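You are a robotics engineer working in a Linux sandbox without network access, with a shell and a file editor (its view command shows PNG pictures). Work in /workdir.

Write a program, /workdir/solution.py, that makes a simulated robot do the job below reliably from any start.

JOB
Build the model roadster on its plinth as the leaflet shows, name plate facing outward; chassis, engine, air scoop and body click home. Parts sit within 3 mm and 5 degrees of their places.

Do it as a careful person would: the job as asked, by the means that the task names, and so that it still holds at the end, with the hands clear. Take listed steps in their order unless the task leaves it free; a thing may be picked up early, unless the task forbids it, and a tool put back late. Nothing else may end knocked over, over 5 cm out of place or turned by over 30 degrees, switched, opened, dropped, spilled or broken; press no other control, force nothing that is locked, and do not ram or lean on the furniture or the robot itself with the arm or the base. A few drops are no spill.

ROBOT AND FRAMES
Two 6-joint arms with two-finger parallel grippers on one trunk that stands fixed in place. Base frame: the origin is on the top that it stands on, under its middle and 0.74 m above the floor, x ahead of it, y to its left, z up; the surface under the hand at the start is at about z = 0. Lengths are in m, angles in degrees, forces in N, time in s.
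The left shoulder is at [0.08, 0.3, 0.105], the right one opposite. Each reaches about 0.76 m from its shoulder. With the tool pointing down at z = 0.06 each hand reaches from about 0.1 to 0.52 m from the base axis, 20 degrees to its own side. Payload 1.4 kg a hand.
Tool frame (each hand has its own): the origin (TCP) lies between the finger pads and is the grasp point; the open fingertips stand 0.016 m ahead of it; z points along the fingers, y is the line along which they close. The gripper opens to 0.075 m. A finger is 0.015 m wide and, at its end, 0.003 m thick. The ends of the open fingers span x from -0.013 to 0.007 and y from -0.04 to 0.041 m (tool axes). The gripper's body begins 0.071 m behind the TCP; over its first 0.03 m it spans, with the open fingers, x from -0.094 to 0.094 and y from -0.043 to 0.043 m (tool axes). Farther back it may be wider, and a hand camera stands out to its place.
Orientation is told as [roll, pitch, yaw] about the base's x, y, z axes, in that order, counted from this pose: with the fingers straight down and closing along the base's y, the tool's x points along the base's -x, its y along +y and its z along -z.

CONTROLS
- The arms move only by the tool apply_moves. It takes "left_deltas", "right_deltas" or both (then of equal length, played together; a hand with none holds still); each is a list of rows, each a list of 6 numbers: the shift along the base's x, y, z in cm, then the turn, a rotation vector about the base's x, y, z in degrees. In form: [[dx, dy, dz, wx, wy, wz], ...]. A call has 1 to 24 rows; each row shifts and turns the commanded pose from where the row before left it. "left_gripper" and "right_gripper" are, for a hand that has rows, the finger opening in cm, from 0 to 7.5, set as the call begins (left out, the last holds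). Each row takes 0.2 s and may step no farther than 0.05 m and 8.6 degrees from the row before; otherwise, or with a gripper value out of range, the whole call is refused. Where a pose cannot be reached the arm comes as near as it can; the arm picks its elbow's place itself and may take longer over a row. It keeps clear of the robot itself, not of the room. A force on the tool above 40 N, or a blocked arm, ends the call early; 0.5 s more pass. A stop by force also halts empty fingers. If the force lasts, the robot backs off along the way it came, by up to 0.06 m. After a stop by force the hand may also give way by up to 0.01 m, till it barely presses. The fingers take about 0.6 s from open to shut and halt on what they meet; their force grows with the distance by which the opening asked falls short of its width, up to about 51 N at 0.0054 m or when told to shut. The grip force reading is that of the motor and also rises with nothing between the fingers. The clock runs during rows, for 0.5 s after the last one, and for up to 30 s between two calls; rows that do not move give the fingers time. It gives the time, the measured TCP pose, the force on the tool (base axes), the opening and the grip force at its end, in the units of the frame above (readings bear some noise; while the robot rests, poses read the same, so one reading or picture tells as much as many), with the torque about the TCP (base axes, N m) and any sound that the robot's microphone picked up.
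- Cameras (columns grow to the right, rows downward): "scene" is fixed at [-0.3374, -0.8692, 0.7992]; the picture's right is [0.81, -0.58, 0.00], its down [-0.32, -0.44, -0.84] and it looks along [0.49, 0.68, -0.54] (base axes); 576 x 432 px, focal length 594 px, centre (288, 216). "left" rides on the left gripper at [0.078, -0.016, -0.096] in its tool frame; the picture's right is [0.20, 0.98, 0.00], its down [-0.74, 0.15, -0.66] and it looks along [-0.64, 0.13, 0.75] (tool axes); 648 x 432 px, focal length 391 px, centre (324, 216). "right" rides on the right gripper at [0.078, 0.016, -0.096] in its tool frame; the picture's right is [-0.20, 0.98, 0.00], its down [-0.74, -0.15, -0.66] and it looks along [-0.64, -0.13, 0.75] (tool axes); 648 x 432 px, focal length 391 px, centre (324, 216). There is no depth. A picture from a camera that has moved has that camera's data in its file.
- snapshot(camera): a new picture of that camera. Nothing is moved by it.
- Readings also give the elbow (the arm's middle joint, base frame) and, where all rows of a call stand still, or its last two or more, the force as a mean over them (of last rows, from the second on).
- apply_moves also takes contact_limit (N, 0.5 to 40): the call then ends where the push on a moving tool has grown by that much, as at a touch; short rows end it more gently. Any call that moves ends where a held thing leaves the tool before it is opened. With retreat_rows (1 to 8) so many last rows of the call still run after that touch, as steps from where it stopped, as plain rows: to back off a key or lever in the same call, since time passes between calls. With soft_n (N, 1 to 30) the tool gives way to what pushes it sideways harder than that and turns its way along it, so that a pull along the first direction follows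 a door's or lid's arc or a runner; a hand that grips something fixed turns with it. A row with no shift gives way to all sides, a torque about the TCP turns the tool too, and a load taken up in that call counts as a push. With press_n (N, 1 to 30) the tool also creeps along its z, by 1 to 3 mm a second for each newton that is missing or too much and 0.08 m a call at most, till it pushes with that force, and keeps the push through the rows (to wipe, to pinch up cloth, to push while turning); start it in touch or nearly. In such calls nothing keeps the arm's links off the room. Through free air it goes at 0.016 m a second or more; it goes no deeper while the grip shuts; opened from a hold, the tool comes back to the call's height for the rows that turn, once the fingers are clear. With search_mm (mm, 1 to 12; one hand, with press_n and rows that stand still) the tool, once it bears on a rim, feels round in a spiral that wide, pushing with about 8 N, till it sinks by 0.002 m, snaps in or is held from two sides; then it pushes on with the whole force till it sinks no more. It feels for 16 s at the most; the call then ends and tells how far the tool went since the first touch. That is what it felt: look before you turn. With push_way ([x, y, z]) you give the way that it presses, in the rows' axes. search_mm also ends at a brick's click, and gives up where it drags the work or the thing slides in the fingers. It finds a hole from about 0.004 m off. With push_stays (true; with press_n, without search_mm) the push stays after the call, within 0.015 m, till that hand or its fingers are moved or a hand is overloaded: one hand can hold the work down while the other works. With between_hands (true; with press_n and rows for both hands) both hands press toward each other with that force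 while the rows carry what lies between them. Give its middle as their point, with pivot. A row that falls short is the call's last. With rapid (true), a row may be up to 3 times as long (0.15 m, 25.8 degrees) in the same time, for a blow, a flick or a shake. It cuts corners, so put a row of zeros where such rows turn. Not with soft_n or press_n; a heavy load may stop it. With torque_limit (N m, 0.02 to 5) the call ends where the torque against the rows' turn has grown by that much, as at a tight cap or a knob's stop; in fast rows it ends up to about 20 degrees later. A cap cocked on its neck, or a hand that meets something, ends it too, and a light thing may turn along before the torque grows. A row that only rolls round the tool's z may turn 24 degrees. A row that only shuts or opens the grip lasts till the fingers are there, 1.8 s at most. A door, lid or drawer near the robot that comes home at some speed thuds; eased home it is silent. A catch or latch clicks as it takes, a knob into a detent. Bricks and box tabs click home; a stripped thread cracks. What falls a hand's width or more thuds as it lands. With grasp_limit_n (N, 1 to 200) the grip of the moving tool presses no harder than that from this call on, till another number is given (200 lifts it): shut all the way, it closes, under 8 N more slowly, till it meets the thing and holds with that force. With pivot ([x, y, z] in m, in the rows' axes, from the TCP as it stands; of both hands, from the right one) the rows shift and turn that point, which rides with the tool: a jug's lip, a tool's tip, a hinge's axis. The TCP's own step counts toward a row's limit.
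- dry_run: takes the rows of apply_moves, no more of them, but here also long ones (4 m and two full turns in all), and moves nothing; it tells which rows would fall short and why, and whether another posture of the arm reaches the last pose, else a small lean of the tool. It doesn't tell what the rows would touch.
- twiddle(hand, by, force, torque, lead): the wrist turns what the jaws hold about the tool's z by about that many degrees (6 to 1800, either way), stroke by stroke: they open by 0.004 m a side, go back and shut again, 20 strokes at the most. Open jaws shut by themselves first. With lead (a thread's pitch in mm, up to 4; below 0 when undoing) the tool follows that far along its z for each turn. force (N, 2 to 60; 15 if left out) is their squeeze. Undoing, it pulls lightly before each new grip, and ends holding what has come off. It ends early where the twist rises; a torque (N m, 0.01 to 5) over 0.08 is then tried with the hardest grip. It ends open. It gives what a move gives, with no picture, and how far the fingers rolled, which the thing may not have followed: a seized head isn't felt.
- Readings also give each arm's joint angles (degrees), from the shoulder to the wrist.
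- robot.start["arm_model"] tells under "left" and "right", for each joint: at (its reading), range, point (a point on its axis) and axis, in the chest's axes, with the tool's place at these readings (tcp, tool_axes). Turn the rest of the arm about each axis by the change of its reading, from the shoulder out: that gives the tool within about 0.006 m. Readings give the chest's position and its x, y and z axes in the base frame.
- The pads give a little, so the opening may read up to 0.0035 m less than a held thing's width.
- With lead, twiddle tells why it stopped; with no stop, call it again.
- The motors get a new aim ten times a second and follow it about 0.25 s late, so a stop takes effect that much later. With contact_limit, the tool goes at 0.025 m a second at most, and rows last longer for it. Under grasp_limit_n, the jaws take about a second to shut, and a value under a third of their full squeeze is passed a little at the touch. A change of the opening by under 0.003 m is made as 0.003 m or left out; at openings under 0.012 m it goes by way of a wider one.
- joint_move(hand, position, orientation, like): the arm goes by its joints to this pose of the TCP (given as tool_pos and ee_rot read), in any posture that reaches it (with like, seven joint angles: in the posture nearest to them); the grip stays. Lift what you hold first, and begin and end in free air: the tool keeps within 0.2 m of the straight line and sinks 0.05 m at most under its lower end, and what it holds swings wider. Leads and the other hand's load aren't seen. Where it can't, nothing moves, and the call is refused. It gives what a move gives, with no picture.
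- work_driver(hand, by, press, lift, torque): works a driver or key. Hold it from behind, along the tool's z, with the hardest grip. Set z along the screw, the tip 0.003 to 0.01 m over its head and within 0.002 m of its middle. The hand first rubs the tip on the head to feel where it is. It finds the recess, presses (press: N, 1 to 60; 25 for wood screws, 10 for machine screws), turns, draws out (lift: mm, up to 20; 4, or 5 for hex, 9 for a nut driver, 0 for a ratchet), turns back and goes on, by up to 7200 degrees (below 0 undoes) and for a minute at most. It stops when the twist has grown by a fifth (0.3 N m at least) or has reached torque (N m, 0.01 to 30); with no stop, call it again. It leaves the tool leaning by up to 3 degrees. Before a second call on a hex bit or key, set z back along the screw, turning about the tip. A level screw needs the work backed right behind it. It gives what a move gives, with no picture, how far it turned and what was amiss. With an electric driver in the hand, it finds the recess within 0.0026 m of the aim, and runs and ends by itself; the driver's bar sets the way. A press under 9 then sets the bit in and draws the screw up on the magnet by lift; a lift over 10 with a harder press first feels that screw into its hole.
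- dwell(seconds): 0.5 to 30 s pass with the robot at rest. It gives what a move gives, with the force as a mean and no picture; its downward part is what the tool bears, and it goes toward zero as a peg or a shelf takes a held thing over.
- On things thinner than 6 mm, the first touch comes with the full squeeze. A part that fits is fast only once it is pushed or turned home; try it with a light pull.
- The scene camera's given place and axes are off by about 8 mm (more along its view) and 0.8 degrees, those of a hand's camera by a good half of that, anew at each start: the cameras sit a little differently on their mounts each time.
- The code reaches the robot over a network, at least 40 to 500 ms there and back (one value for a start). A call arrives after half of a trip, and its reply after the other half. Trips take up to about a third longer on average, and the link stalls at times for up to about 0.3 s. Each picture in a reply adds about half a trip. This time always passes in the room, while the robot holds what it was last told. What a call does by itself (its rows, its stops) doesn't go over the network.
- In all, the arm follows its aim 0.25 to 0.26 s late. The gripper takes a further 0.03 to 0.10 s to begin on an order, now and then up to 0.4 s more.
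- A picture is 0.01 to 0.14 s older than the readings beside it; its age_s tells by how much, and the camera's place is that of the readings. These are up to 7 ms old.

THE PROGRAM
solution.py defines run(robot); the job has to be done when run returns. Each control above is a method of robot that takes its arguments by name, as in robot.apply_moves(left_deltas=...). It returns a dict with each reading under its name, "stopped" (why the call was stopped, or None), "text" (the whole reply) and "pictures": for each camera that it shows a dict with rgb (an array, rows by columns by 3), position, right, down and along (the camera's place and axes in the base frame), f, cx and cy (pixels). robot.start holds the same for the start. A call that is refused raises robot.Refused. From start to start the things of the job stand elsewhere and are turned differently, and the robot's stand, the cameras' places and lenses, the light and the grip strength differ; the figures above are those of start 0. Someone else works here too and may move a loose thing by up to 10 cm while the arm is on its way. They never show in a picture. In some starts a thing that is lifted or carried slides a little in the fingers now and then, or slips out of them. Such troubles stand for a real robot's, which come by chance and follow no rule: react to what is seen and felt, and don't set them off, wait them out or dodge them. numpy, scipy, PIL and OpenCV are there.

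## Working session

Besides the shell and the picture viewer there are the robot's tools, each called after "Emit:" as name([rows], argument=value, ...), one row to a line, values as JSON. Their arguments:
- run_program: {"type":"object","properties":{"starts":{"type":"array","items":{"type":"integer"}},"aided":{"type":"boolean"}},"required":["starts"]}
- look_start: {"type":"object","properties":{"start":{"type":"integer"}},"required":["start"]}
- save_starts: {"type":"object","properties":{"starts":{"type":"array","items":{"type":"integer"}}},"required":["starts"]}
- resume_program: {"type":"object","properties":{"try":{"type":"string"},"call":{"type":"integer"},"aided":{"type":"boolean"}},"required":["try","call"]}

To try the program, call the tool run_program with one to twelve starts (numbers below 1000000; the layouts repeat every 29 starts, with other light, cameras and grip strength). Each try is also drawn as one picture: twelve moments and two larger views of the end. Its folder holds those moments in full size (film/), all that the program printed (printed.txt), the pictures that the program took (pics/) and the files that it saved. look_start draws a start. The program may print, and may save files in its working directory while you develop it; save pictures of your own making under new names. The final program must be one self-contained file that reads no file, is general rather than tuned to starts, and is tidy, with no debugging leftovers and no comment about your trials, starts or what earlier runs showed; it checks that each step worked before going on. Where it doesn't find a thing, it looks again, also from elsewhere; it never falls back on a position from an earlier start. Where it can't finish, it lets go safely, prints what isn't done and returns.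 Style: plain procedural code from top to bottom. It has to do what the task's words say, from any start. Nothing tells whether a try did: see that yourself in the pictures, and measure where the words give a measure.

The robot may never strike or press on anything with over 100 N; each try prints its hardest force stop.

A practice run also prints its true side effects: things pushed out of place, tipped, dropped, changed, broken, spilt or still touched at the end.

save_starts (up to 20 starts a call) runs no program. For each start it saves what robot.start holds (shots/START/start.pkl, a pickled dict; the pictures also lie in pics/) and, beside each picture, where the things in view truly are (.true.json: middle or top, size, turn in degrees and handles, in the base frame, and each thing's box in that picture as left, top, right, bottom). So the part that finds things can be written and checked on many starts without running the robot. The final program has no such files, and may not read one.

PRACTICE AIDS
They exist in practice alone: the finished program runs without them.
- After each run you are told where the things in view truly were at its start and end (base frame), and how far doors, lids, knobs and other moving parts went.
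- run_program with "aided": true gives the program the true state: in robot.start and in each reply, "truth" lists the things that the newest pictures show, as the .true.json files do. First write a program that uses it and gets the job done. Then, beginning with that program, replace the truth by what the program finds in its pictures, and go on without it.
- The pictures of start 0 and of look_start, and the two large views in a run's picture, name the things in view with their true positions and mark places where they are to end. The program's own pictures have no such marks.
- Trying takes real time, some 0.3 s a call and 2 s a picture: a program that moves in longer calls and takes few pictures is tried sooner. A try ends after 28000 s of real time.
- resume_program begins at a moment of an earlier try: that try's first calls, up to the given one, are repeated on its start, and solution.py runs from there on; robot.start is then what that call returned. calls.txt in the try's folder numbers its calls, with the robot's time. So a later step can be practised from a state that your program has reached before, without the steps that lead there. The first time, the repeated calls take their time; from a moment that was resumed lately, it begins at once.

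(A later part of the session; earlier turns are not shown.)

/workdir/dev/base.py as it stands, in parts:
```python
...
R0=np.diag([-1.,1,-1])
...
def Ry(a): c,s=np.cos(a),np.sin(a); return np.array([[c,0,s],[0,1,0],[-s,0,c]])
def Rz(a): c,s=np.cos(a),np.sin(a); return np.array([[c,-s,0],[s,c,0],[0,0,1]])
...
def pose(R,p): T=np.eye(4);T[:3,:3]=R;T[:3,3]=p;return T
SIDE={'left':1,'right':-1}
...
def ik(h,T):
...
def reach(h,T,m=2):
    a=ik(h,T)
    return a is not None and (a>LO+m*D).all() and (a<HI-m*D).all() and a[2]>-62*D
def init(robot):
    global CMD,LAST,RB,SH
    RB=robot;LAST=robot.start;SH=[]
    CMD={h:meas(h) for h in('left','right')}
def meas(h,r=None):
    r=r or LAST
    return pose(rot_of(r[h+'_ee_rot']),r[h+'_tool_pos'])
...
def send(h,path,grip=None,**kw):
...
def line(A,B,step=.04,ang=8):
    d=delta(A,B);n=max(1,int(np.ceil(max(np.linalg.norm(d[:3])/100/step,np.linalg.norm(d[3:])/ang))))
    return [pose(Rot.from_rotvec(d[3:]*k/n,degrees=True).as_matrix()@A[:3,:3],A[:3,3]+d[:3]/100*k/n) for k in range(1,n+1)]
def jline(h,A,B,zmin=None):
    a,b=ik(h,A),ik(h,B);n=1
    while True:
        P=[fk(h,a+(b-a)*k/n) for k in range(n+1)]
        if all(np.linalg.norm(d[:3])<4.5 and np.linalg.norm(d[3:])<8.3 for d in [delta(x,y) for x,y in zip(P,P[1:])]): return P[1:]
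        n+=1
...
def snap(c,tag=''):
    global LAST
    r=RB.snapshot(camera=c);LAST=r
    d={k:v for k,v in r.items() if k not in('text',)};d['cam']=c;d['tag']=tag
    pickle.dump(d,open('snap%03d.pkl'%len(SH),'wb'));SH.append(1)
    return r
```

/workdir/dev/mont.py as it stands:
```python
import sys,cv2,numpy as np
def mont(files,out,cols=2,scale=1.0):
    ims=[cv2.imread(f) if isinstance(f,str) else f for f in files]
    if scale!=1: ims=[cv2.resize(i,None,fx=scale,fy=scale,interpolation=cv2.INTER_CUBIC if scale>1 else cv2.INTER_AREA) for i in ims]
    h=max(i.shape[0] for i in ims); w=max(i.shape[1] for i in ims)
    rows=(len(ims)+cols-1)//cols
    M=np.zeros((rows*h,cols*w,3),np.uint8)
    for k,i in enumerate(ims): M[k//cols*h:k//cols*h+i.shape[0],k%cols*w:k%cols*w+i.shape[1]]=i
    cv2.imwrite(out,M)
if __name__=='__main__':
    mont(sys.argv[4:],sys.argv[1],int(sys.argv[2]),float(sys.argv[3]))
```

```bash
cd /workdir; cat $(ls -d runs/* | tail -1)/printed.txt
```

```text
[[-0.9999 -0.0001 -0.014   0.3988]
 [-0.      1.     -0.0069  0.2962]
 [ 0.014  -0.0069 -0.9999  0.1116]
 [ 0.      0.      0.      1.    ]] [[-0.9999 -0.0001 -0.0122  0.3991]
 [ 0.      1.     -0.007   0.2966]
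 [ 0.0122 -0.007  -0.9999  0.112 ]
 [ 0.      0.      0.      1.    ]] [ -0.3331  25.5691 -13.7612 -11.1103  -0.4041   0.3331] [ -0.4  25.6 -13.7 -11.1  -0.4   0.4]
big err mm/deg [-0.2  -1.7  -1.1   0.05  0.73 -0.13] jerr [-0.09  0.78 -0.69  0.55 -0.35  0.01] pos [0.3298, 0.1183, 0.0989] F [-1.3, 1.1, -1.2] 1.6
dwell err mm/deg [-0.1  -1.6  -1.    0.05  0.73 -0.13] jerr [-0.06  0.79 -0.72  0.57 -0.36 -0.01] pos [0.3299, 0.1184, 0.099] F [0.4, -0.7, -0.3] 3.2
dwell err mm/deg [-0.1  -1.6  -1.    0.05  0.73 -0.13] jerr [-0.06  0.79 -0.72  0.57 -0.36 -0.01] pos [0.3299, 0.1184, 0.099] F [0.9, -0.3, -1.2] 4.9
dwell err mm/deg [-0.1  -1.6  -1.    0.05  0.73 -0.13] jerr [-0.06  0.79 -0.72  0.57 -0.36 -0.01] pos [0.3299, 0.1184, 0.099] F [0.0, -0.3, 0.5] 6.5
zero err mm/deg [-0.1  -1.6  -1.    0.05  0.73 -0.13] jerr [-0.06  0.79 -0.72  0.57 -0.36 -0.01] pos [0.3299, 0.1184, 0.099] F [0.5, 0.5, -0.1] 7.7
zero err mm/deg [-0.1  -1.6  -1.    0.05  0.73 -0.13] jerr [-0.06  0.79 -0.72  0.57 -0.36 -0.01] pos [0.3299, 0.1184, 0.099] F [1.2, -1.7, 0.2] 9.0
ax0 1 err mm/deg [-0.5  -0.7  -0.9  -0.07  0.66 -0.05] jerr [ 0.07  0.49 -0.38  0.41 -0.44 -0.05] pos [0.3305, 0.1193, 0.0991] F [3.0, -2.1, 0.2] 9.8
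ax0 1 err mm/deg [-1.5  -0.9  -1.1   0.02  0.63 -0.03] jerr [-0.1   0.36 -0.18  0.36 -0.31  0.12] pos [0.3305, 0.1191, 0.0989] F [0.0, 0.9, 0.1] 10.7
ax0 1 err mm/deg [-2.4  -0.8  -1.1   0.02  0.63 -0.03] jerr [-0.17  0.18  0.04  0.33 -0.3   0.19] pos [0.3306, 0.1192, 0.0989] F [0.4, -1.1, -0.4] 11.5
ax0 1 err mm/deg [-2.5  -0.4  -0.8  -0.11  0.57 -0.05] jerr [-0.09 -0.    0.2   0.23 -0.39  0.1 ] pos [0.3315, 0.1196, 0.0992] F [-0.1, 0.2, -0.6] 12.3
ax0 1 err mm/deg [-2.3  -0.3   0.2  -0.14  0.48  0.05] jerr [-0.06 -0.09  0.07  0.35 -0.35  0.17] pos [0.3327, 0.1197, 0.1002] F [-0.8, -0.1, -0.6] 13.2
ax0 -1 err mm/deg [-1.6  -0.8   0.2  -0.18  0.38 -0.05] jerr [-0.08  0.01 -0.05  0.27 -0.34  0.09] pos [0.3324, 0.1192, 0.1002] F [-1.0, 0.0, -1.0] 14.0
ax0 -1 err mm/deg [-0.6  -0.6  -0.5  -0.18  0.38 -0.05] jerr [ 0.04  0.18 -0.1   0.15 -0.36 -0.03] pos [0.3324, 0.1194, 0.0995] F [1.0, -0.3, 0.2] 14.9
ax0 -1 err mm/deg [-0.7  -0.6  -0.8  -0.14  0.48 -0.15] jerr [ 0.03  0.26 -0.13  0.19 -0.4  -0.12] pos [0.3313, 0.1194, 0.0992] F [0.4, -0.5, 0.0] 15.7
ax0 -1 err mm/deg [-0.9  -0.7  -0.7  -0.05  0.44 -0.23] jerr [-0.05  0.25 -0.14  0.23 -0.31 -0.13] pos [0.3301, 0.1193, 0.0993] F [4.9, -1.6, 1.7] 16.6
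ax0 -1 err mm/deg [-0.3  -0.2  -1.   -0.01  0.54 -0.13] jerr [ 0.09  0.4  -0.25  0.29 -0.34 -0.17] pos [0.3297, 0.1198, 0.099] F [2.0, -1.4, 0.3] 17.4
ax0 -1 err mm/deg [-0.5   0.2  -1.2   0.02  0.63 -0.13] jerr [ 0.14  0.41 -0.21  0.34 -0.37 -0.22] pos [0.3285, 0.1202, 0.0988] F [1.1, -0.5, 0.6] 18.2
ax0 5 err mm/deg [-2.2  -0.6   0.5  -0.21  0.29  0.05] jerr [-0.12 -0.22  0.16  0.2  -0.3   0.22] pos [0.3318, 0.1194, 0.1005] F [-1.7, 0.3, -0.1] 19.1
ax0 -5 err mm/deg [ 0.1  -0.8  -1.3   0.02  0.63 -0.03] jerr [ 0.06  0.64 -0.47  0.37 -0.34 -0.04] pos [0.3291, 0.1192, 0.0987] F [1.2, -1.6, 1.0] 19.9
ax0 3 err mm/deg [-2.5   0.1  -1.6   0.02  0.63  0.07] jerr [-0.05  0.06  0.3   0.19 -0.3   0.17] pos [0.3295, 0.1201, 0.0984] F [0.2, 0.8, -1.0] 20.8
ax0 -3 err mm/deg [-0.4  -0.3  -1.6   0.02  0.63 -0.03] jerr [ 0.09  0.49 -0.22  0.27 -0.34 -0.06] pos [0.3286, 0.1197, 0.0984] F [2.7, -1.0, 0.8] 21.6
ax1 1 err mm/deg [-0.4  -0.5  -2.    0.05  0.73 -0.03] jerr [ 0.07  0.62 -0.28  0.3  -0.36 -0.04] pos [0.3286, 0.1205, 0.098] F [0.4, -1.3, 0.9] 22.4
ax1 1 err mm/deg [-0.6  -1.   -1.7   0.02  0.63  0.07] jerr [-0.03  0.54 -0.26  0.26 -0.31  0.15] pos [0.3284, 0.121, 0.0983] F [3.5, -2.3, 1.0] 23.3
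ax1 1 err mm/deg [-0.9  -1.1  -0.8  -0.01  0.54  0.07] jerr [-0.08  0.39 -0.28  0.34 -0.27  0.2 ] pos [0.3281, 0.1219, 0.0992] F [0.2, -1.4, -0.2] 24.1
ax1 1 err mm/deg [-0.9  -2.2  -0.8   0.02  0.63  0.07] jerr [-0.23  0.61 -0.55  0.49 -0.27  0.35] pos [0.3281, 0.1218, 0.0992] F [1.5, -0.9, 1.2] 25.0
ax1 1 err mm/deg [-0.6  -1.4  -0.8   0.02  0.63  0.07] jerr [-0.09  0.57 -0.5   0.48 -0.29  0.21] pos [0.3284, 0.1236, 0.0992] F [-0.1, -0.7, 1.0] 25.8
ax1 -1 err mm/deg [-0.8  -0.7  -0.8   0.02  0.63 -0.03] jerr [-0.01  0.45 -0.36  0.45 -0.32  0.03] pos [0.3282, 0.1233, 0.0992] F [1.9, -0.9, 0.5] 26.6
ax1 -1 err mm/deg [-0.9   0.1  -0.8   0.02  0.63 -0.03] jerr [ 0.1   0.34 -0.22  0.42 -0.34 -0.07] pos [0.3281, 0.1231, 0.0992] F [-0.7, -0.7, 0.0] 27.5
ax1 -1 err mm/deg [-1.4   0.2  -0.7   0.02  0.63 -0.03] jerr [ 0.06  0.24 -0.12  0.42 -0.34 -0.04] pos [0.3276, 0.1222, 0.0993] F [-0.3, 0.0, -0.2] 28.3
ax1 -1 err mm/deg [-1.6   0.7  -0.6  -0.01  0.54 -0.03] jerr [ 0.11  0.05  0.09  0.3  -0.32 -0.09] pos [0.3274, 0.1217, 0.0994] F [-0.4, 0.7, 0.3] 29.2
ax1 -1 err mm/deg [-1.6   1.5  -0.8  -0.01  0.54 -0.03] jerr [ 0.22 -0.05  0.25  0.23 -0.34 -0.2 ] pos [0.3274, 0.1215, 0.0992] F [-0.1, 1.0, 0.3] 30.0
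ax1 -1 err mm/deg [-0.8   1.2   0.2  -0.18  0.38 -0.05] jerr [ 0.27 -0.09  0.07  0.23 -0.41 -0.26] pos [0.3282, 0.1202, 0.1002] F [-0.6, 0.6, 0.4] 30.9
ax1 5 err mm/deg [-0.9  -1.2  -0.4  -0.01  0.54 -0.03] jerr [-0.1   0.4  -0.38  0.43 -0.29  0.12] pos [0.3281, 0.1228, 0.0996] F [3.0, -3.1, 0.9] 31.7
ax1 -5 err mm/deg [-1.1   1.4   0.   -0.18  0.38 -0.05] jerr [ 0.28 -0.16  0.2   0.17 -0.41 -0.26] pos [0.3279, 0.1204, 0.1] F [-0.5, 1.5, -0.4] 32.5
ax1 3 err mm/deg [-0.6  -0.2   0.   -0.14  0.48  0.05] jerr [ 0.11  0.21 -0.25  0.36 -0.38  0.  ] pos [0.3284, 0.1218, 0.1] F [2.6, -2.0, 0.7] 33.4
ax1 -3 err mm/deg [-1.3   1.6  -0.3  -0.14  0.48 -0.05] jerr [ 0.3  -0.13  0.23  0.21 -0.43 -0.28] pos [0.3277, 0.1206, 0.0997] F [-0.6, 0.6, 0.1] 34.2
ax2 1 err mm/deg [-0.3   0.3   0.4  -0.24  0.2  -0.05] jerr [ 0.17 -0.07 -0.    0.09 -0.34 -0.17] pos [0.3287, 0.1193, 0.1014] F [-0.8, 0.5, -1.1] 35.0
ax2 1 err mm/deg [-0.4   0.5  -0.6  -0.24  0.2  -0.05] jerr [ 0.19 -0.1   0.26 -0.14 -0.35 -0.19] pos [0.3286, 0.1195, 0.1014] F [-0.5, 0.4, 0.0] 35.9
ax2 1 err mm/deg [ 0.4  -0.2   0.5  -0.4   0.04 -0.07] jerr [ 0.19 -0.09 -0.01 -0.1  -0.4  -0.19] pos [0.3294, 0.1188, 0.1035] F [-1.2, 0.6, -0.9] 36.7
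ax2 1 err mm/deg [ 0.7  -0.4  -0.2  -0.4   0.04 -0.07] jerr [ 0.19  0.    0.05 -0.24 -0.4  -0.19] pos [0.3297, 0.1186, 0.1038] F [-0.1, 0.2, -0.6] 37.6
ax2 1 err mm/deg [ 1.   -0.6   0.6  -0.44 -0.05 -0.07] jerr [ 0.18 -0.02 -0.11 -0.16 -0.37 -0.18] pos [0.33, 0.1184, 0.1056] F [-0.4, 1.5, -0.6] 38.4
ax2 -1 err mm/deg [ 1.   -0.6   1.5  -0.44 -0.05 -0.07] jerr [ 0.18 -0.03 -0.3   0.04 -0.37 -0.18] pos [0.33, 0.1184, 0.1055] F [-0.1, 0.2, 0.6] 39.3
ax2 -1 err mm/deg [ 1.   -0.6   2.5  -0.44 -0.05 -0.07] jerr [ 0.18 -0.04 -0.51  0.26 -0.37 -0.18] pos [0.33, 0.1184, 0.1055] F [-0.5, 1.6, 0.9] 40.1
ax2 -1 err mm/deg [ 0.7   0.    2.8  -0.4   0.04 -0.07] jerr [ 0.24 -0.09 -0.53  0.42 -0.41 -0.25] pos [0.3297, 0.119, 0.1048] F [0.4, -0.6, 0.0] 40.9
ax2 -1 err mm/deg [ 0.5  -0.3   2.5  -0.37  0.13 -0.07] jerr [ 0.2   0.01 -0.57  0.47 -0.42 -0.2 ] pos [0.3295, 0.1187, 0.1035] F [0.3, 0.9, 1.2] 41.8
ax2 -1 err mm/deg [ 0.   -0.3   2.6  -0.37  0.13 -0.07] jerr [ 0.15 -0.09 -0.48  0.47 -0.41 -0.15] pos [0.329, 0.1187, 0.1026] F [2.7, -0.9, 3.1] 42.6
ax2 -1 err mm/deg [-0.2   0.    2.2  -0.24  0.2  -0.05] jerr [ 0.14 -0.05 -0.44  0.51 -0.34 -0.13] pos [0.3288, 0.119, 0.1012] F [0.4, 0.0, 1.0] 43.5
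ax2 5 err mm/deg [ 0.7   0.6  -0.5  -0.34  0.23  0.03] jerr [ 0.36  0.07  0.04 -0.11 -0.46 -0.25] pos [0.3297, 0.1196, 0.1035] F [-0.1, 0.3, -1.8] 44.3
ax2 -5 err mm/deg [ 0.2  -0.7   2.   -0.37  0.13 -0.07] jerr [ 0.11  0.   -0.45  0.36 -0.41 -0.11] pos [0.3292, 0.1183, 0.101] F [-0.2, -0.4, 0.2] 45.1
ax2 3 err mm/deg [ 0.1  -0.3  -0.6  -0.37  0.13 -0.07] jerr [ 0.16 -0.02  0.17 -0.24 -0.42 -0.16] pos [0.3291, 0.1187, 0.1014] F [0.1, 1.0, -0.5] 46.0
ax2 -3 err mm/deg [-0.4   0.1   0.4  -0.21  0.29 -0.05] jerr [ 0.14  0.03 -0.12  0.21 -0.36 -0.14] pos [0.3286, 0.1191, 0.0994] F [0.6, 0.8, 0.7] 46.8
up err mm/deg [-0.1  -0.1  -1.6  -0.21  0.29 -0.15] jerr [ 0.14  0.11  0.23 -0.23 -0.38 -0.23] pos [0.3289, 0.1189, 0.1174] F [0.4, 0.3, -1.5] 47.7
down err mm/deg [-1.3   0.    1.2  -0.18  0.38 -0.05] jerr [ 0.06 -0.05 -0.21  0.48 -0.37 -0.05] pos [0.3277, 0.119, 0.1002] F [0.8, -0.8, 0.7] 49.5
up err mm/deg [-1.4  -0.4  -2.3  -0.14  0.48 -0.15] jerr [-0.    0.1   0.41 -0.19 -0.4  -0.08] pos [0.3276, 0.1186, 0.1167] F [-0.2, 1.4, -2.5] 50.4
down err mm/deg [-1.2  -0.6   1.3  -0.21  0.29 -0.05] jerr [-0.03 -0.05 -0.23  0.41 -0.33  0.03] pos [0.3278, 0.1184, 0.1003] F [-0.7, 0.2, 1.1] 52.2
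up err mm/deg [-1.3  -0.4  -2.   -0.14  0.48 -0.05] jerr [ 0.01  0.11  0.32 -0.12 -0.39  0.  ] pos [0.3277, 0.1186, 0.117] F [-2.0, 0.6, -1.2] 53.0
down err mm/deg [-0.1   0.    2.6  -0.34  0.23  0.13] jerr [ 0.2  -0.06 -0.52  0.58 -0.41 -0.  ] pos [0.3289, 0.119, 0.1016] F [1.8, -1.1, 0.9] 54.9
up err mm/deg [-1.1   0.3  -1.9  -0.14  0.48  0.05] jerr [ 0.13  0.06  0.36 -0.11 -0.39 -0.02] pos [0.3279, 0.1193, 0.1171] F [-0.8, 2.0, -2.4] 55.7
down err mm/deg [-0.8  -1.    2.6  -0.21  0.29 -0.05] jerr [-0.05  0.05 -0.65  0.73 -0.33  0.05] pos [0.3282, 0.118, 0.1016] F [0.5, 0.3, 0.1] 57.5
```

```bash
cd /workdir; cat >> dev/base.py <<'E'
def unit(v): v=np.array(v,float);return v/np.linalg.norm(v)
def cam_in_tool(h):
    p=RB.start['pictures'][h];C=pose(np.c_[p['right'],p['down'],p['along']],p['position'])
    return np.linalg.inv(meas(h,RB.start))@C
def balls(h,T):
    a=ik(h,T);R=Rz(a[0])@Ry(a[1]+a[2]+a[3]);W=T[:3,3]-T[:3,:3]@[.044,0,.1663]
    L=[(T[:3,:3]@p+T[:3,3],r) for p,r in (([0,.04,.01],.008),([0,-.04,.01],.008),([-.02,.05,-.04],.025),([-.02,-.05,-.04],.025),([-.044,.03,-.095],.05),([-.044,-.03,-.095],.05),([.078,-.016*SIDE[h],-.1],.025))]
    return L+[(W,.045),(W+R@[.06,0,0],.045),(W+R@[0,0,.074],.05),(W+R@[.05,0,.05],.04)]
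def safe(h,T,lx,zmin=.042):
    if not reach(h,T): return False
    for p,r in balls(h,T):
        if p[2]-r<zmin: return False
        if p[2]<.32 and (lx+.51*p[2]-p[0])*.89<r+.012: return False
    return True
def view(h,P,az,el,dist,px=(324,95)):
    # camera looks at P, heading az, el from vertical
    C=cam_in_tool(h);ray=C[:3,:3]@unit([(px[0]-324)/391,(px[1]-216)/391,1])
    base=np.arctan2(-ray[0],ray[2])
    R=Rz(az*D)@Ry(base-el*D)@R0
    return pose(R,np.array(P)-R@(C[:3,3]+ray*dist))
def fly(h,T,lx):
    for up in (0,.04,.08):
        A=CMD[h].copy();B=T.copy();A[2,3]+=up;B[2,3]+=up
        if ik(h,A) is None or ik(h,B) is None: continue
        P=(line(CMD[h],A) if up else [])+jline(h,A,B)+(line(B,T) if up else [])
        if all(safe(h,X,lx,.035) for X in P): send(h,P);return True
    print('no path');return False
E
cat > dev/e3.py <<'E'
def run(robot):
    init(robot)
    tr=robot.start['truth']
    lx=[t for t in tr if t['name']=='coach parts board'][0]['centre'][0]+.24-.0965
    print(lx)
    home={h:CMD[h] for h in CMD}
    for h,names in (('left',['thin-tyred axle','fat-tyred axle','model radiator','model engine','air scoop','model chassis','model plinth']),('right',['bucket seat','spare wheel','model windscreen','name plate','roadster body','model plinth'])):
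      for n in names:
        for t in [t for t in tr if t['name']==n]:
          for az,el in [(az,el) for az in (-150,-110,-70,-30,10,50,90,130) for el in (15,55)]:
            if el==15 and az not in (-110,-30,50,130): continue
            d0=.2 if n in('model plinth',) else .15 if n=='model chassis' else .09
            for d in np.arange(d0,d0+.12,.01):
                T=view(h,t['centre'],az,el,d)
                if safe(h,T,lx): break
            else: continue
            if fly(h,T,lx): snap(h,n);print(len(SH)-1,n,az,el,round(d,2))
      fly(h,home[h],lx)
E
cat dev/base.py dev/e3.py > solution.py
```

```text
(no output)
```

Emit:
run_program(starts=[14], aided=true)

```text
start 14: the program ran to its end; ended at 286 s after 226 calls; force stops 0; side effects: none; picture: runs/006_start14/film.png
truly, at the start (base frame, m): model plinth middle [0.335, 0.12, 0.019], turned -175.0 degrees; thin-tyred axle middle [0.336, 0.404, 0.022], turned 0.0 degrees; fat-tyred axle middle [0.334, 0.28, 0.025], turned 0.0 degrees; model radiator middle [0.38, 0.322, 0.021], turned -168.0 degrees; bucket seat middle [0.382, -0.049, 0.016], turned -39.0 degrees; bucket seat middle [0.375, -0.222, 0.022], turned 6.0 degrees; spare wheel middle [0.337, -0.265, 0.015], turned -86.0 degrees; model windscreen middle [0.401, -0.141, 0.02], turned -176.0 degrees; name plate middle [0.409, -0.245, 0.019], turned -86.0 degrees; model chassis middle [0.236, 0.365, 0.019], turned -100.0 degrees; model engine middle [0.408, 0.414, 0.017], turned -90.0 degrees; air scoop middle [0.417, 0.322, 0.014], turned -137.0 degrees; roadster body middle [0.23, -0.124, 0.023], turned 120.0 degrees; chassis parts board middle [0.33, 0.34, 0.005], turned -90.0 degrees; coach parts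 board middle [0.327, -0.201, 0.008], turned -86.0 degrees; roadster leaflet middle [0.569, 0.073, 0.133], turned -90.0 degrees
truly, at the end (base frame, m): model plinth middle [0.335, 0.12, 0.019], turned -175.0 degrees; thin-tyred axle middle [0.336, 0.404, 0.022], turned 0.0 degrees; fat-tyred axle middle [0.335, 0.264, 0.025], turned 0.0 degrees; model radiator middle [0.38, 0.322, 0.021], turned -168.0 degrees; bucket seat middle [0.382, -0.049, 0.016], turned -39.0 degrees; bucket seat middle [0.375, -0.222, 0.022], turned 6.0 degrees; spare wheel middle [0.337, -0.265, 0.015], turned -86.0 degrees; model windscreen middle [0.401, -0.141, 0.02], turned -176.0 degrees; name plate middle [0.409, -0.245, 0.019], turned -86.0 degrees; model chassis middle [0.236, 0.365, 0.019], turned -100.0 degrees; model engine middle [0.408, 0.413, 0.017], turned -90.0 degrees; air scoop middle [0.417, 0.322, 0.014], turned -137.0 degrees; roadster body middle [0.23, -0.124, 0.023], turned 120.0 degrees; chassis parts board middle [0.33, 0.34, 0.005], turned -90.0 degrees; coach parts board middle [0.327, -0.201, 0.008], turned -86.0 degrees; flannel middle [0.276, 0.6, 0.016], its own corners [[0.392, 0.65, 0.001], [0.328, 0.567, 0.001], [0.198, 0.531, 0.001], [0.202, 0.681, 0.001]], 33% lying open
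el radiator -110 15 0.16
18 model radiator -70 55 0.14
19 model radiator -30 15 0.17
20 model radiator -30 55 0.14
21 model radiator 10 55 0.14
22 model radiator 50 15 0.16
23 model radiator 50 55 0.14
24 model radiator 90 55 0.14
25 model radiator 130 15 0.16
26 model engine -110 15 0.16
27 model engine -70 55 0.15
28 model engine -30 55 0.15
29 model engine 10 55 0.15
30 model engine 50 15 0.17
31 model engine 50 55 0.15
32 model engine 90 55 0.15
33 model engine 130 15 0.16
34 air scoop -110 15 0.16
35 air scoop -70 55 0.15
36 air scoop -30 55 0.15
37 air scoop 10 55 0.15
38 air scoop 50 15 0.19
39 air scoop 50 55 0.15
40 air scoop 90 55 0.15
41 air scoop 130 15 0.16
42 model chassis -110 15 0.16
43 model chassis -70 55 0.15
44 model chassis -30 15 0.16
45 model chassis -30 55 0.15
46 model chassis 10 55 0.15
47 model chassis 50 15 0.16
48 model chassis 50 55 0.15
49 model chassis 90 55 0.15
50 model chassis 130 15 0.16
51 model plinth -110 15 0.2
52 model plinth -110 55 0.2
53 model plinth -70 55 0.2
54 model plinth -30 55 0.2
55 model plinth 10 55 0.2
56 model plinth 50 15 0.2
57 model plinth 50 55 0.2
58 bucket seat -30 15 0.16
no path
59 bucket seat 10 55 0.15
60 bucket seat 50 55 0.15
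61 bucket seat 90 55 0.15
62 bucket seat 130 15 0.16
no path
63 bucket seat -110 15 0.16
64 bucket seat -70 55 0.14
65 bucket seat -30 15 0.16
66 bucket seat -30 55 0.14
67 bucket seat 10 55 0.14
68 bucket seat 50 15 0.16
69 bucket seat 50 55 0.14
70 bucket seat 90 55 0.14
71 bucket seat 130 15 0.16
72 spare wheel -110 15 0.16
73 spare wheel -70 55 0.15
74 spare wheel -30 15 0.16
75 spare wheel -30 55 0.15
76 spare wheel 10 55 0.15
77 spare wheel 50 15 0.16
78 spare wheel 50 55 0.15
79 spare wheel 90 55 0.15
80 spare wheel 130 15 0.16
81 model windscreen -70 55 0.14
82 model windscreen -30 15 0.19
83 model windscreen -30 55 0.14
84 model windscreen 10 55 0.14
85 model windscreen 50 55 0.14
86 model windscreen 90 55 0.14
87 model windscreen 130 15 0.16
no path
88 name plate -110 15 0.16
89 name plate -70 55 0.15
90 name plate -30 55 0.15
91 name plate 10 55 0.15
92 name plate 50 15 0.18
93 name plate 50 55 0.15
94 name plate 90 55 0.15
95 name plate 130 15 0.16
96 roadster body -30 15 0.15
97 roadster body -30 55 0.14
98 roadster body 10 55 0.14
99 roadster body 50 15 0.15
100 roadster body 50 55 0.14
101 roadster body 90 55 0.14
102 roadster body 130 15 0.15
103 roadster body 130 55 0.14
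104 model plinth 10 55 0.2
105 model plinth 50 55 0.2
106 model plinth 90 55 0.2
```

```bash
cd /workdir; cat > dev/show.py <<'E'
import sys,pickle,glob,cv2,numpy as np
sys.path.insert(0,'/workdir/dev')
from mont import mont
def load(run,k): return pickle.load(open(glob.glob(f'/workdir/runs/{run}_*')[0]+f'/snap{k:03d}.pkl','rb'))
def img(d): return d['pictures'][d['cam']]['rgb'][:,:,::-1].copy()
def bright(im,g=0.7): return (255*(im/255.)**g).astype(np.uint8)
if __name__=='__main__':
    run=sys.argv[1];cols=int(sys.argv[2]);w,h=map(int,sys.argv[3].split('x'));sc=float(sys.argv[4]);L=[]
    for k in map(int,sys.argv[5:]):
        im=img(load(run,k));y0=max(0,95-h//2);im=im[y0:y0+h,324-w//2:324+w//2]
        im=cv2.resize(bright(cv2.rotate(im,cv2.ROTATE_180)),None,fx=sc,fy=sc,interpolation=cv2.INTER_CUBIC)
        cv2.putText(im,str(k),(3,15),0,.5,(0,255,255));L.append(im)
    mont(L,'/tmp/m.png',cols)
E
python3 dev/show.py 006 2 648x300 1.3 51 52 53 54 55 56 57 105; cp /tmp/m.png /tmp/m1.png; python3 dev/show.py 006 2 648x300 1.3 42 43 44 45 46 47 48 49
```

```text
(no output)
```

View /tmp/m1.png

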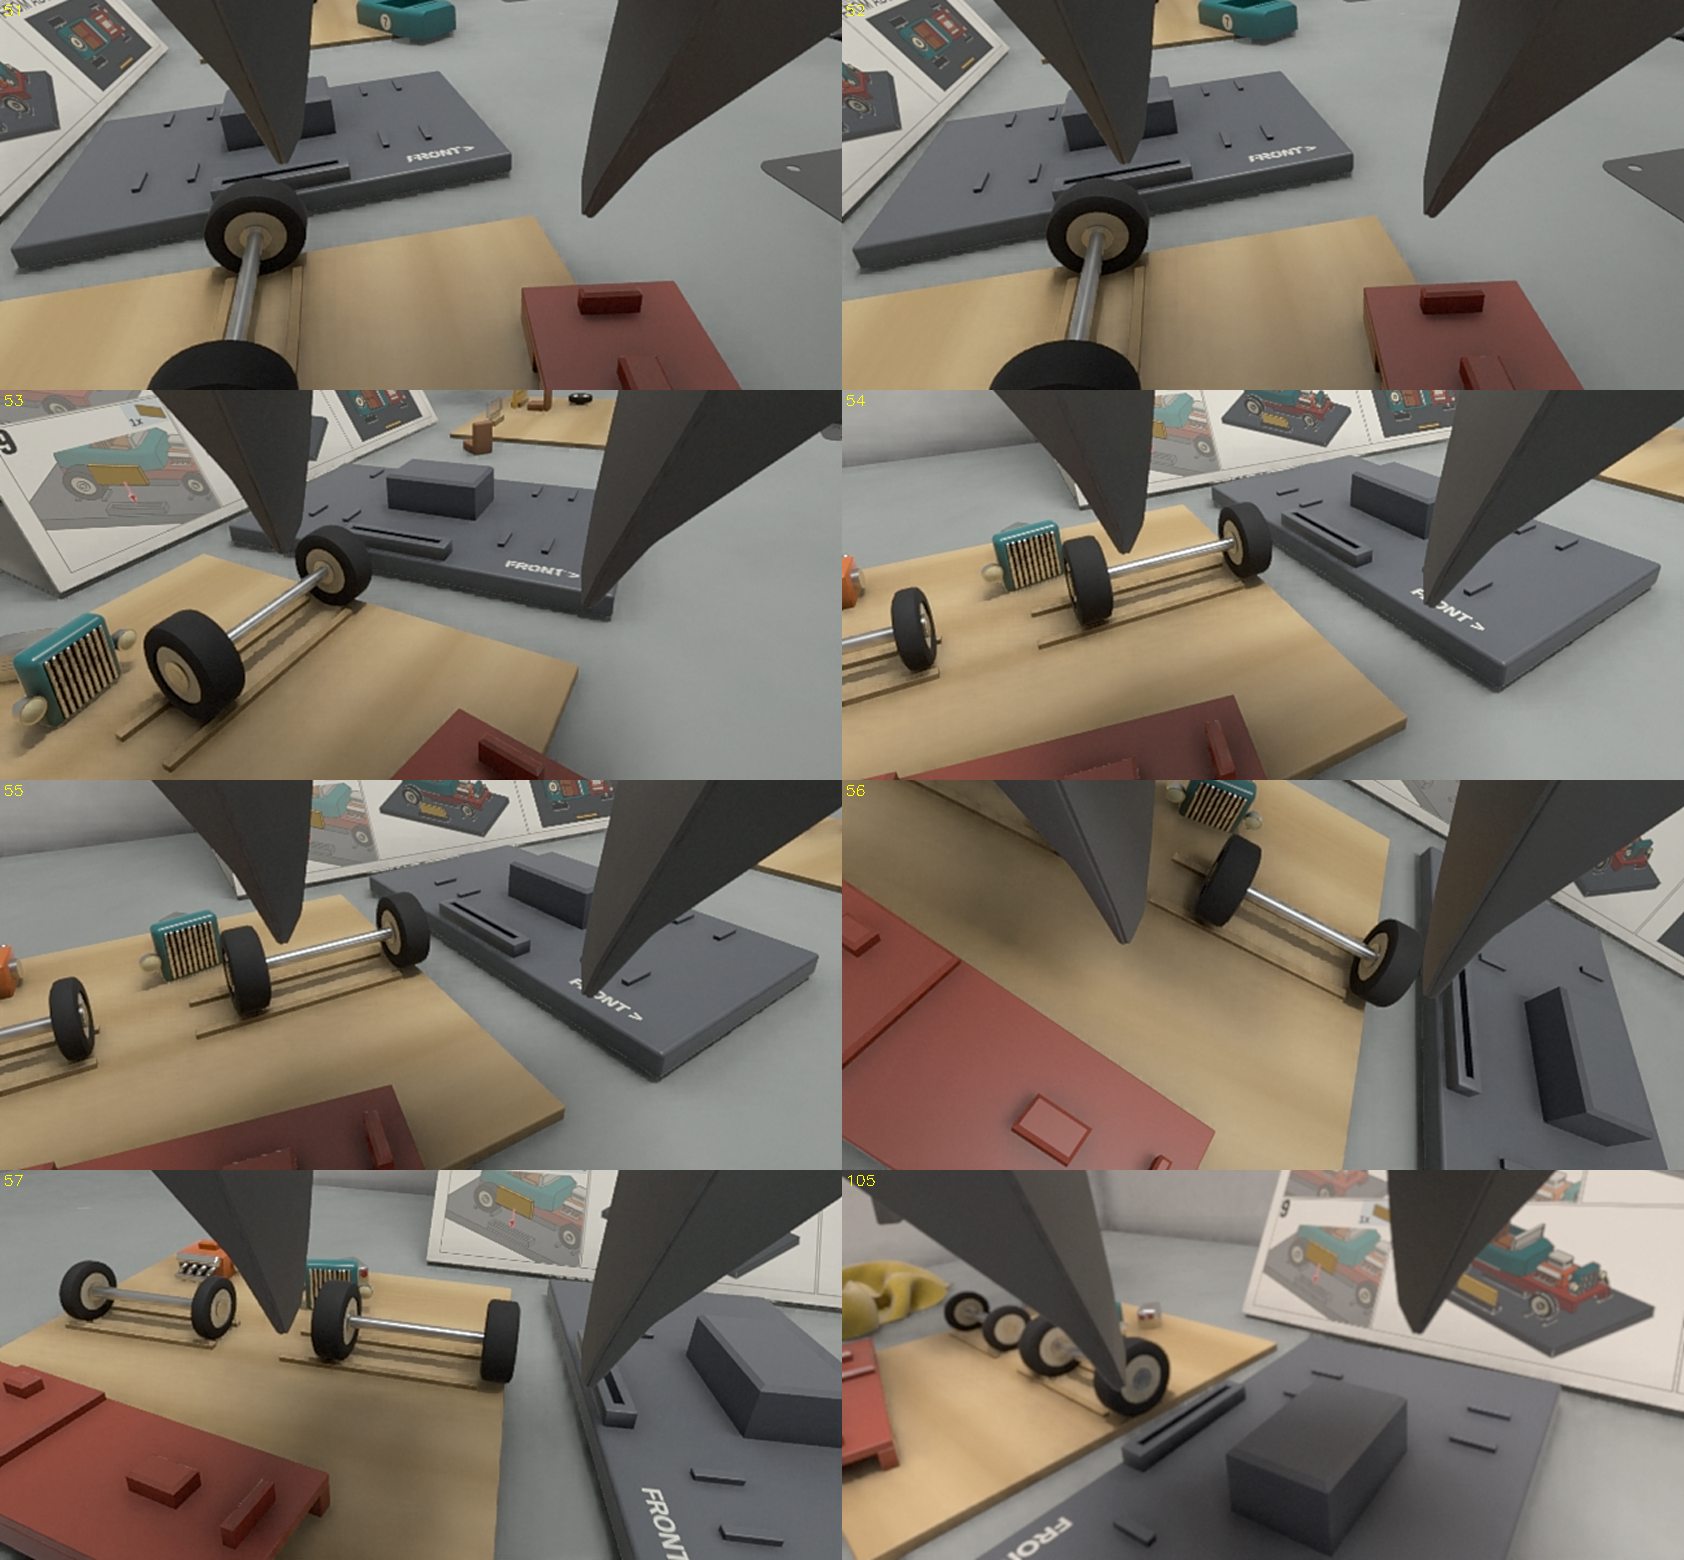

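View /tmp/m.png

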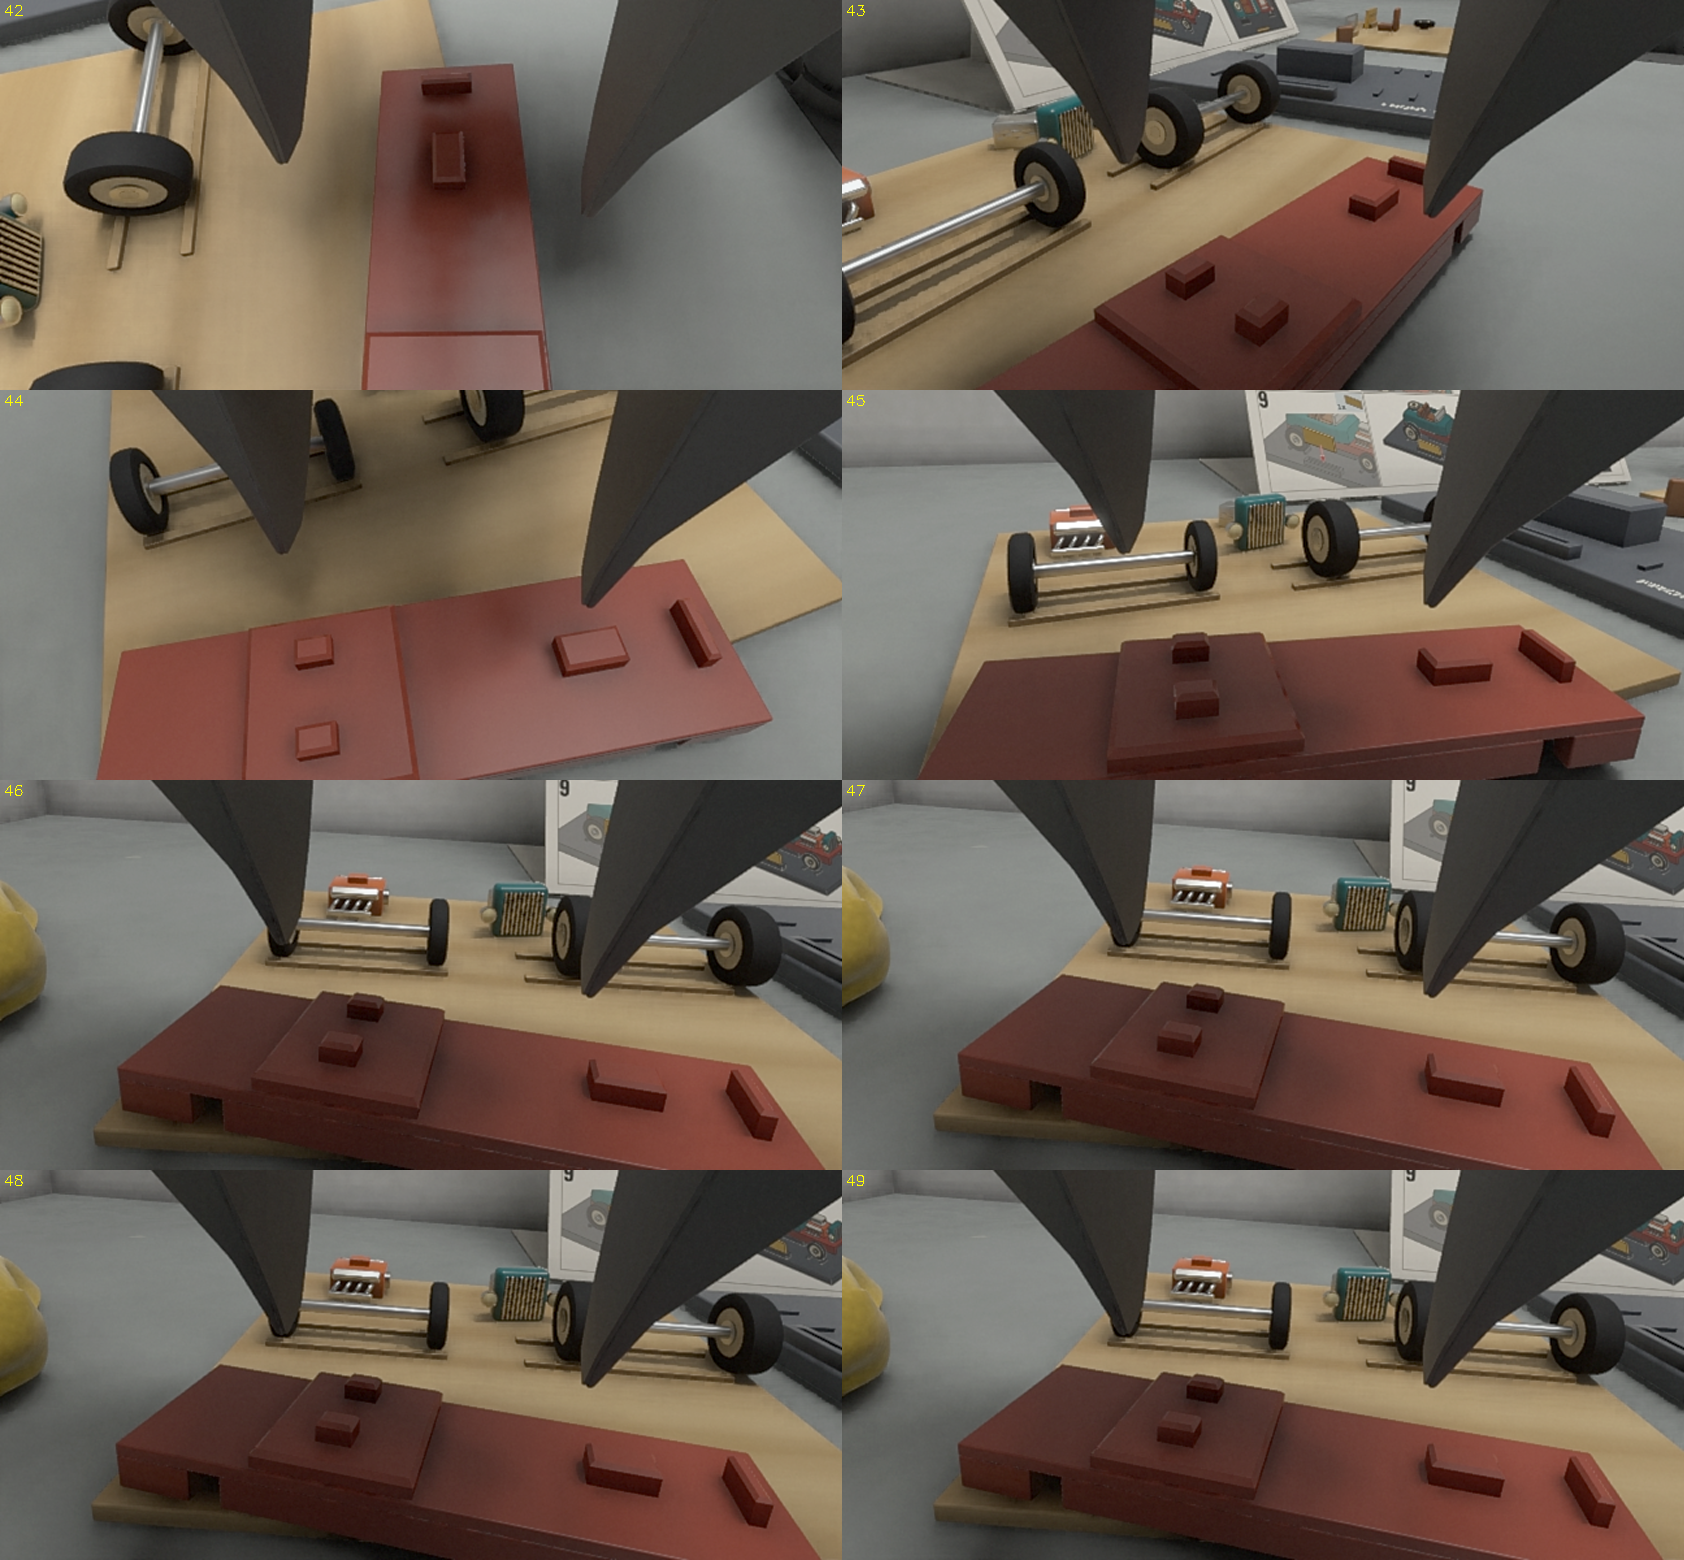

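```bash
cd /workdir; python3 dev/show.py 006 4 240x190 2 17 18 19 20 21 22 23 24 26 27 28 29 30 31 32 33; cp /tmp/m.png /tmp/m1.png; python3 dev/show.py 006 4 240x190 2 63 64 65 66 67 68 69 70 71 72 73 74 75 77 79 80;  cp /tmp/m.png /tmp/m2.png;python3 dev/show.py 006 4 300x190 1.6 81 82 83 84 85 86 87 88 89 90 91 92 93 94 96 97 98 99 100 101 102 103
```

```text
(no output)
```

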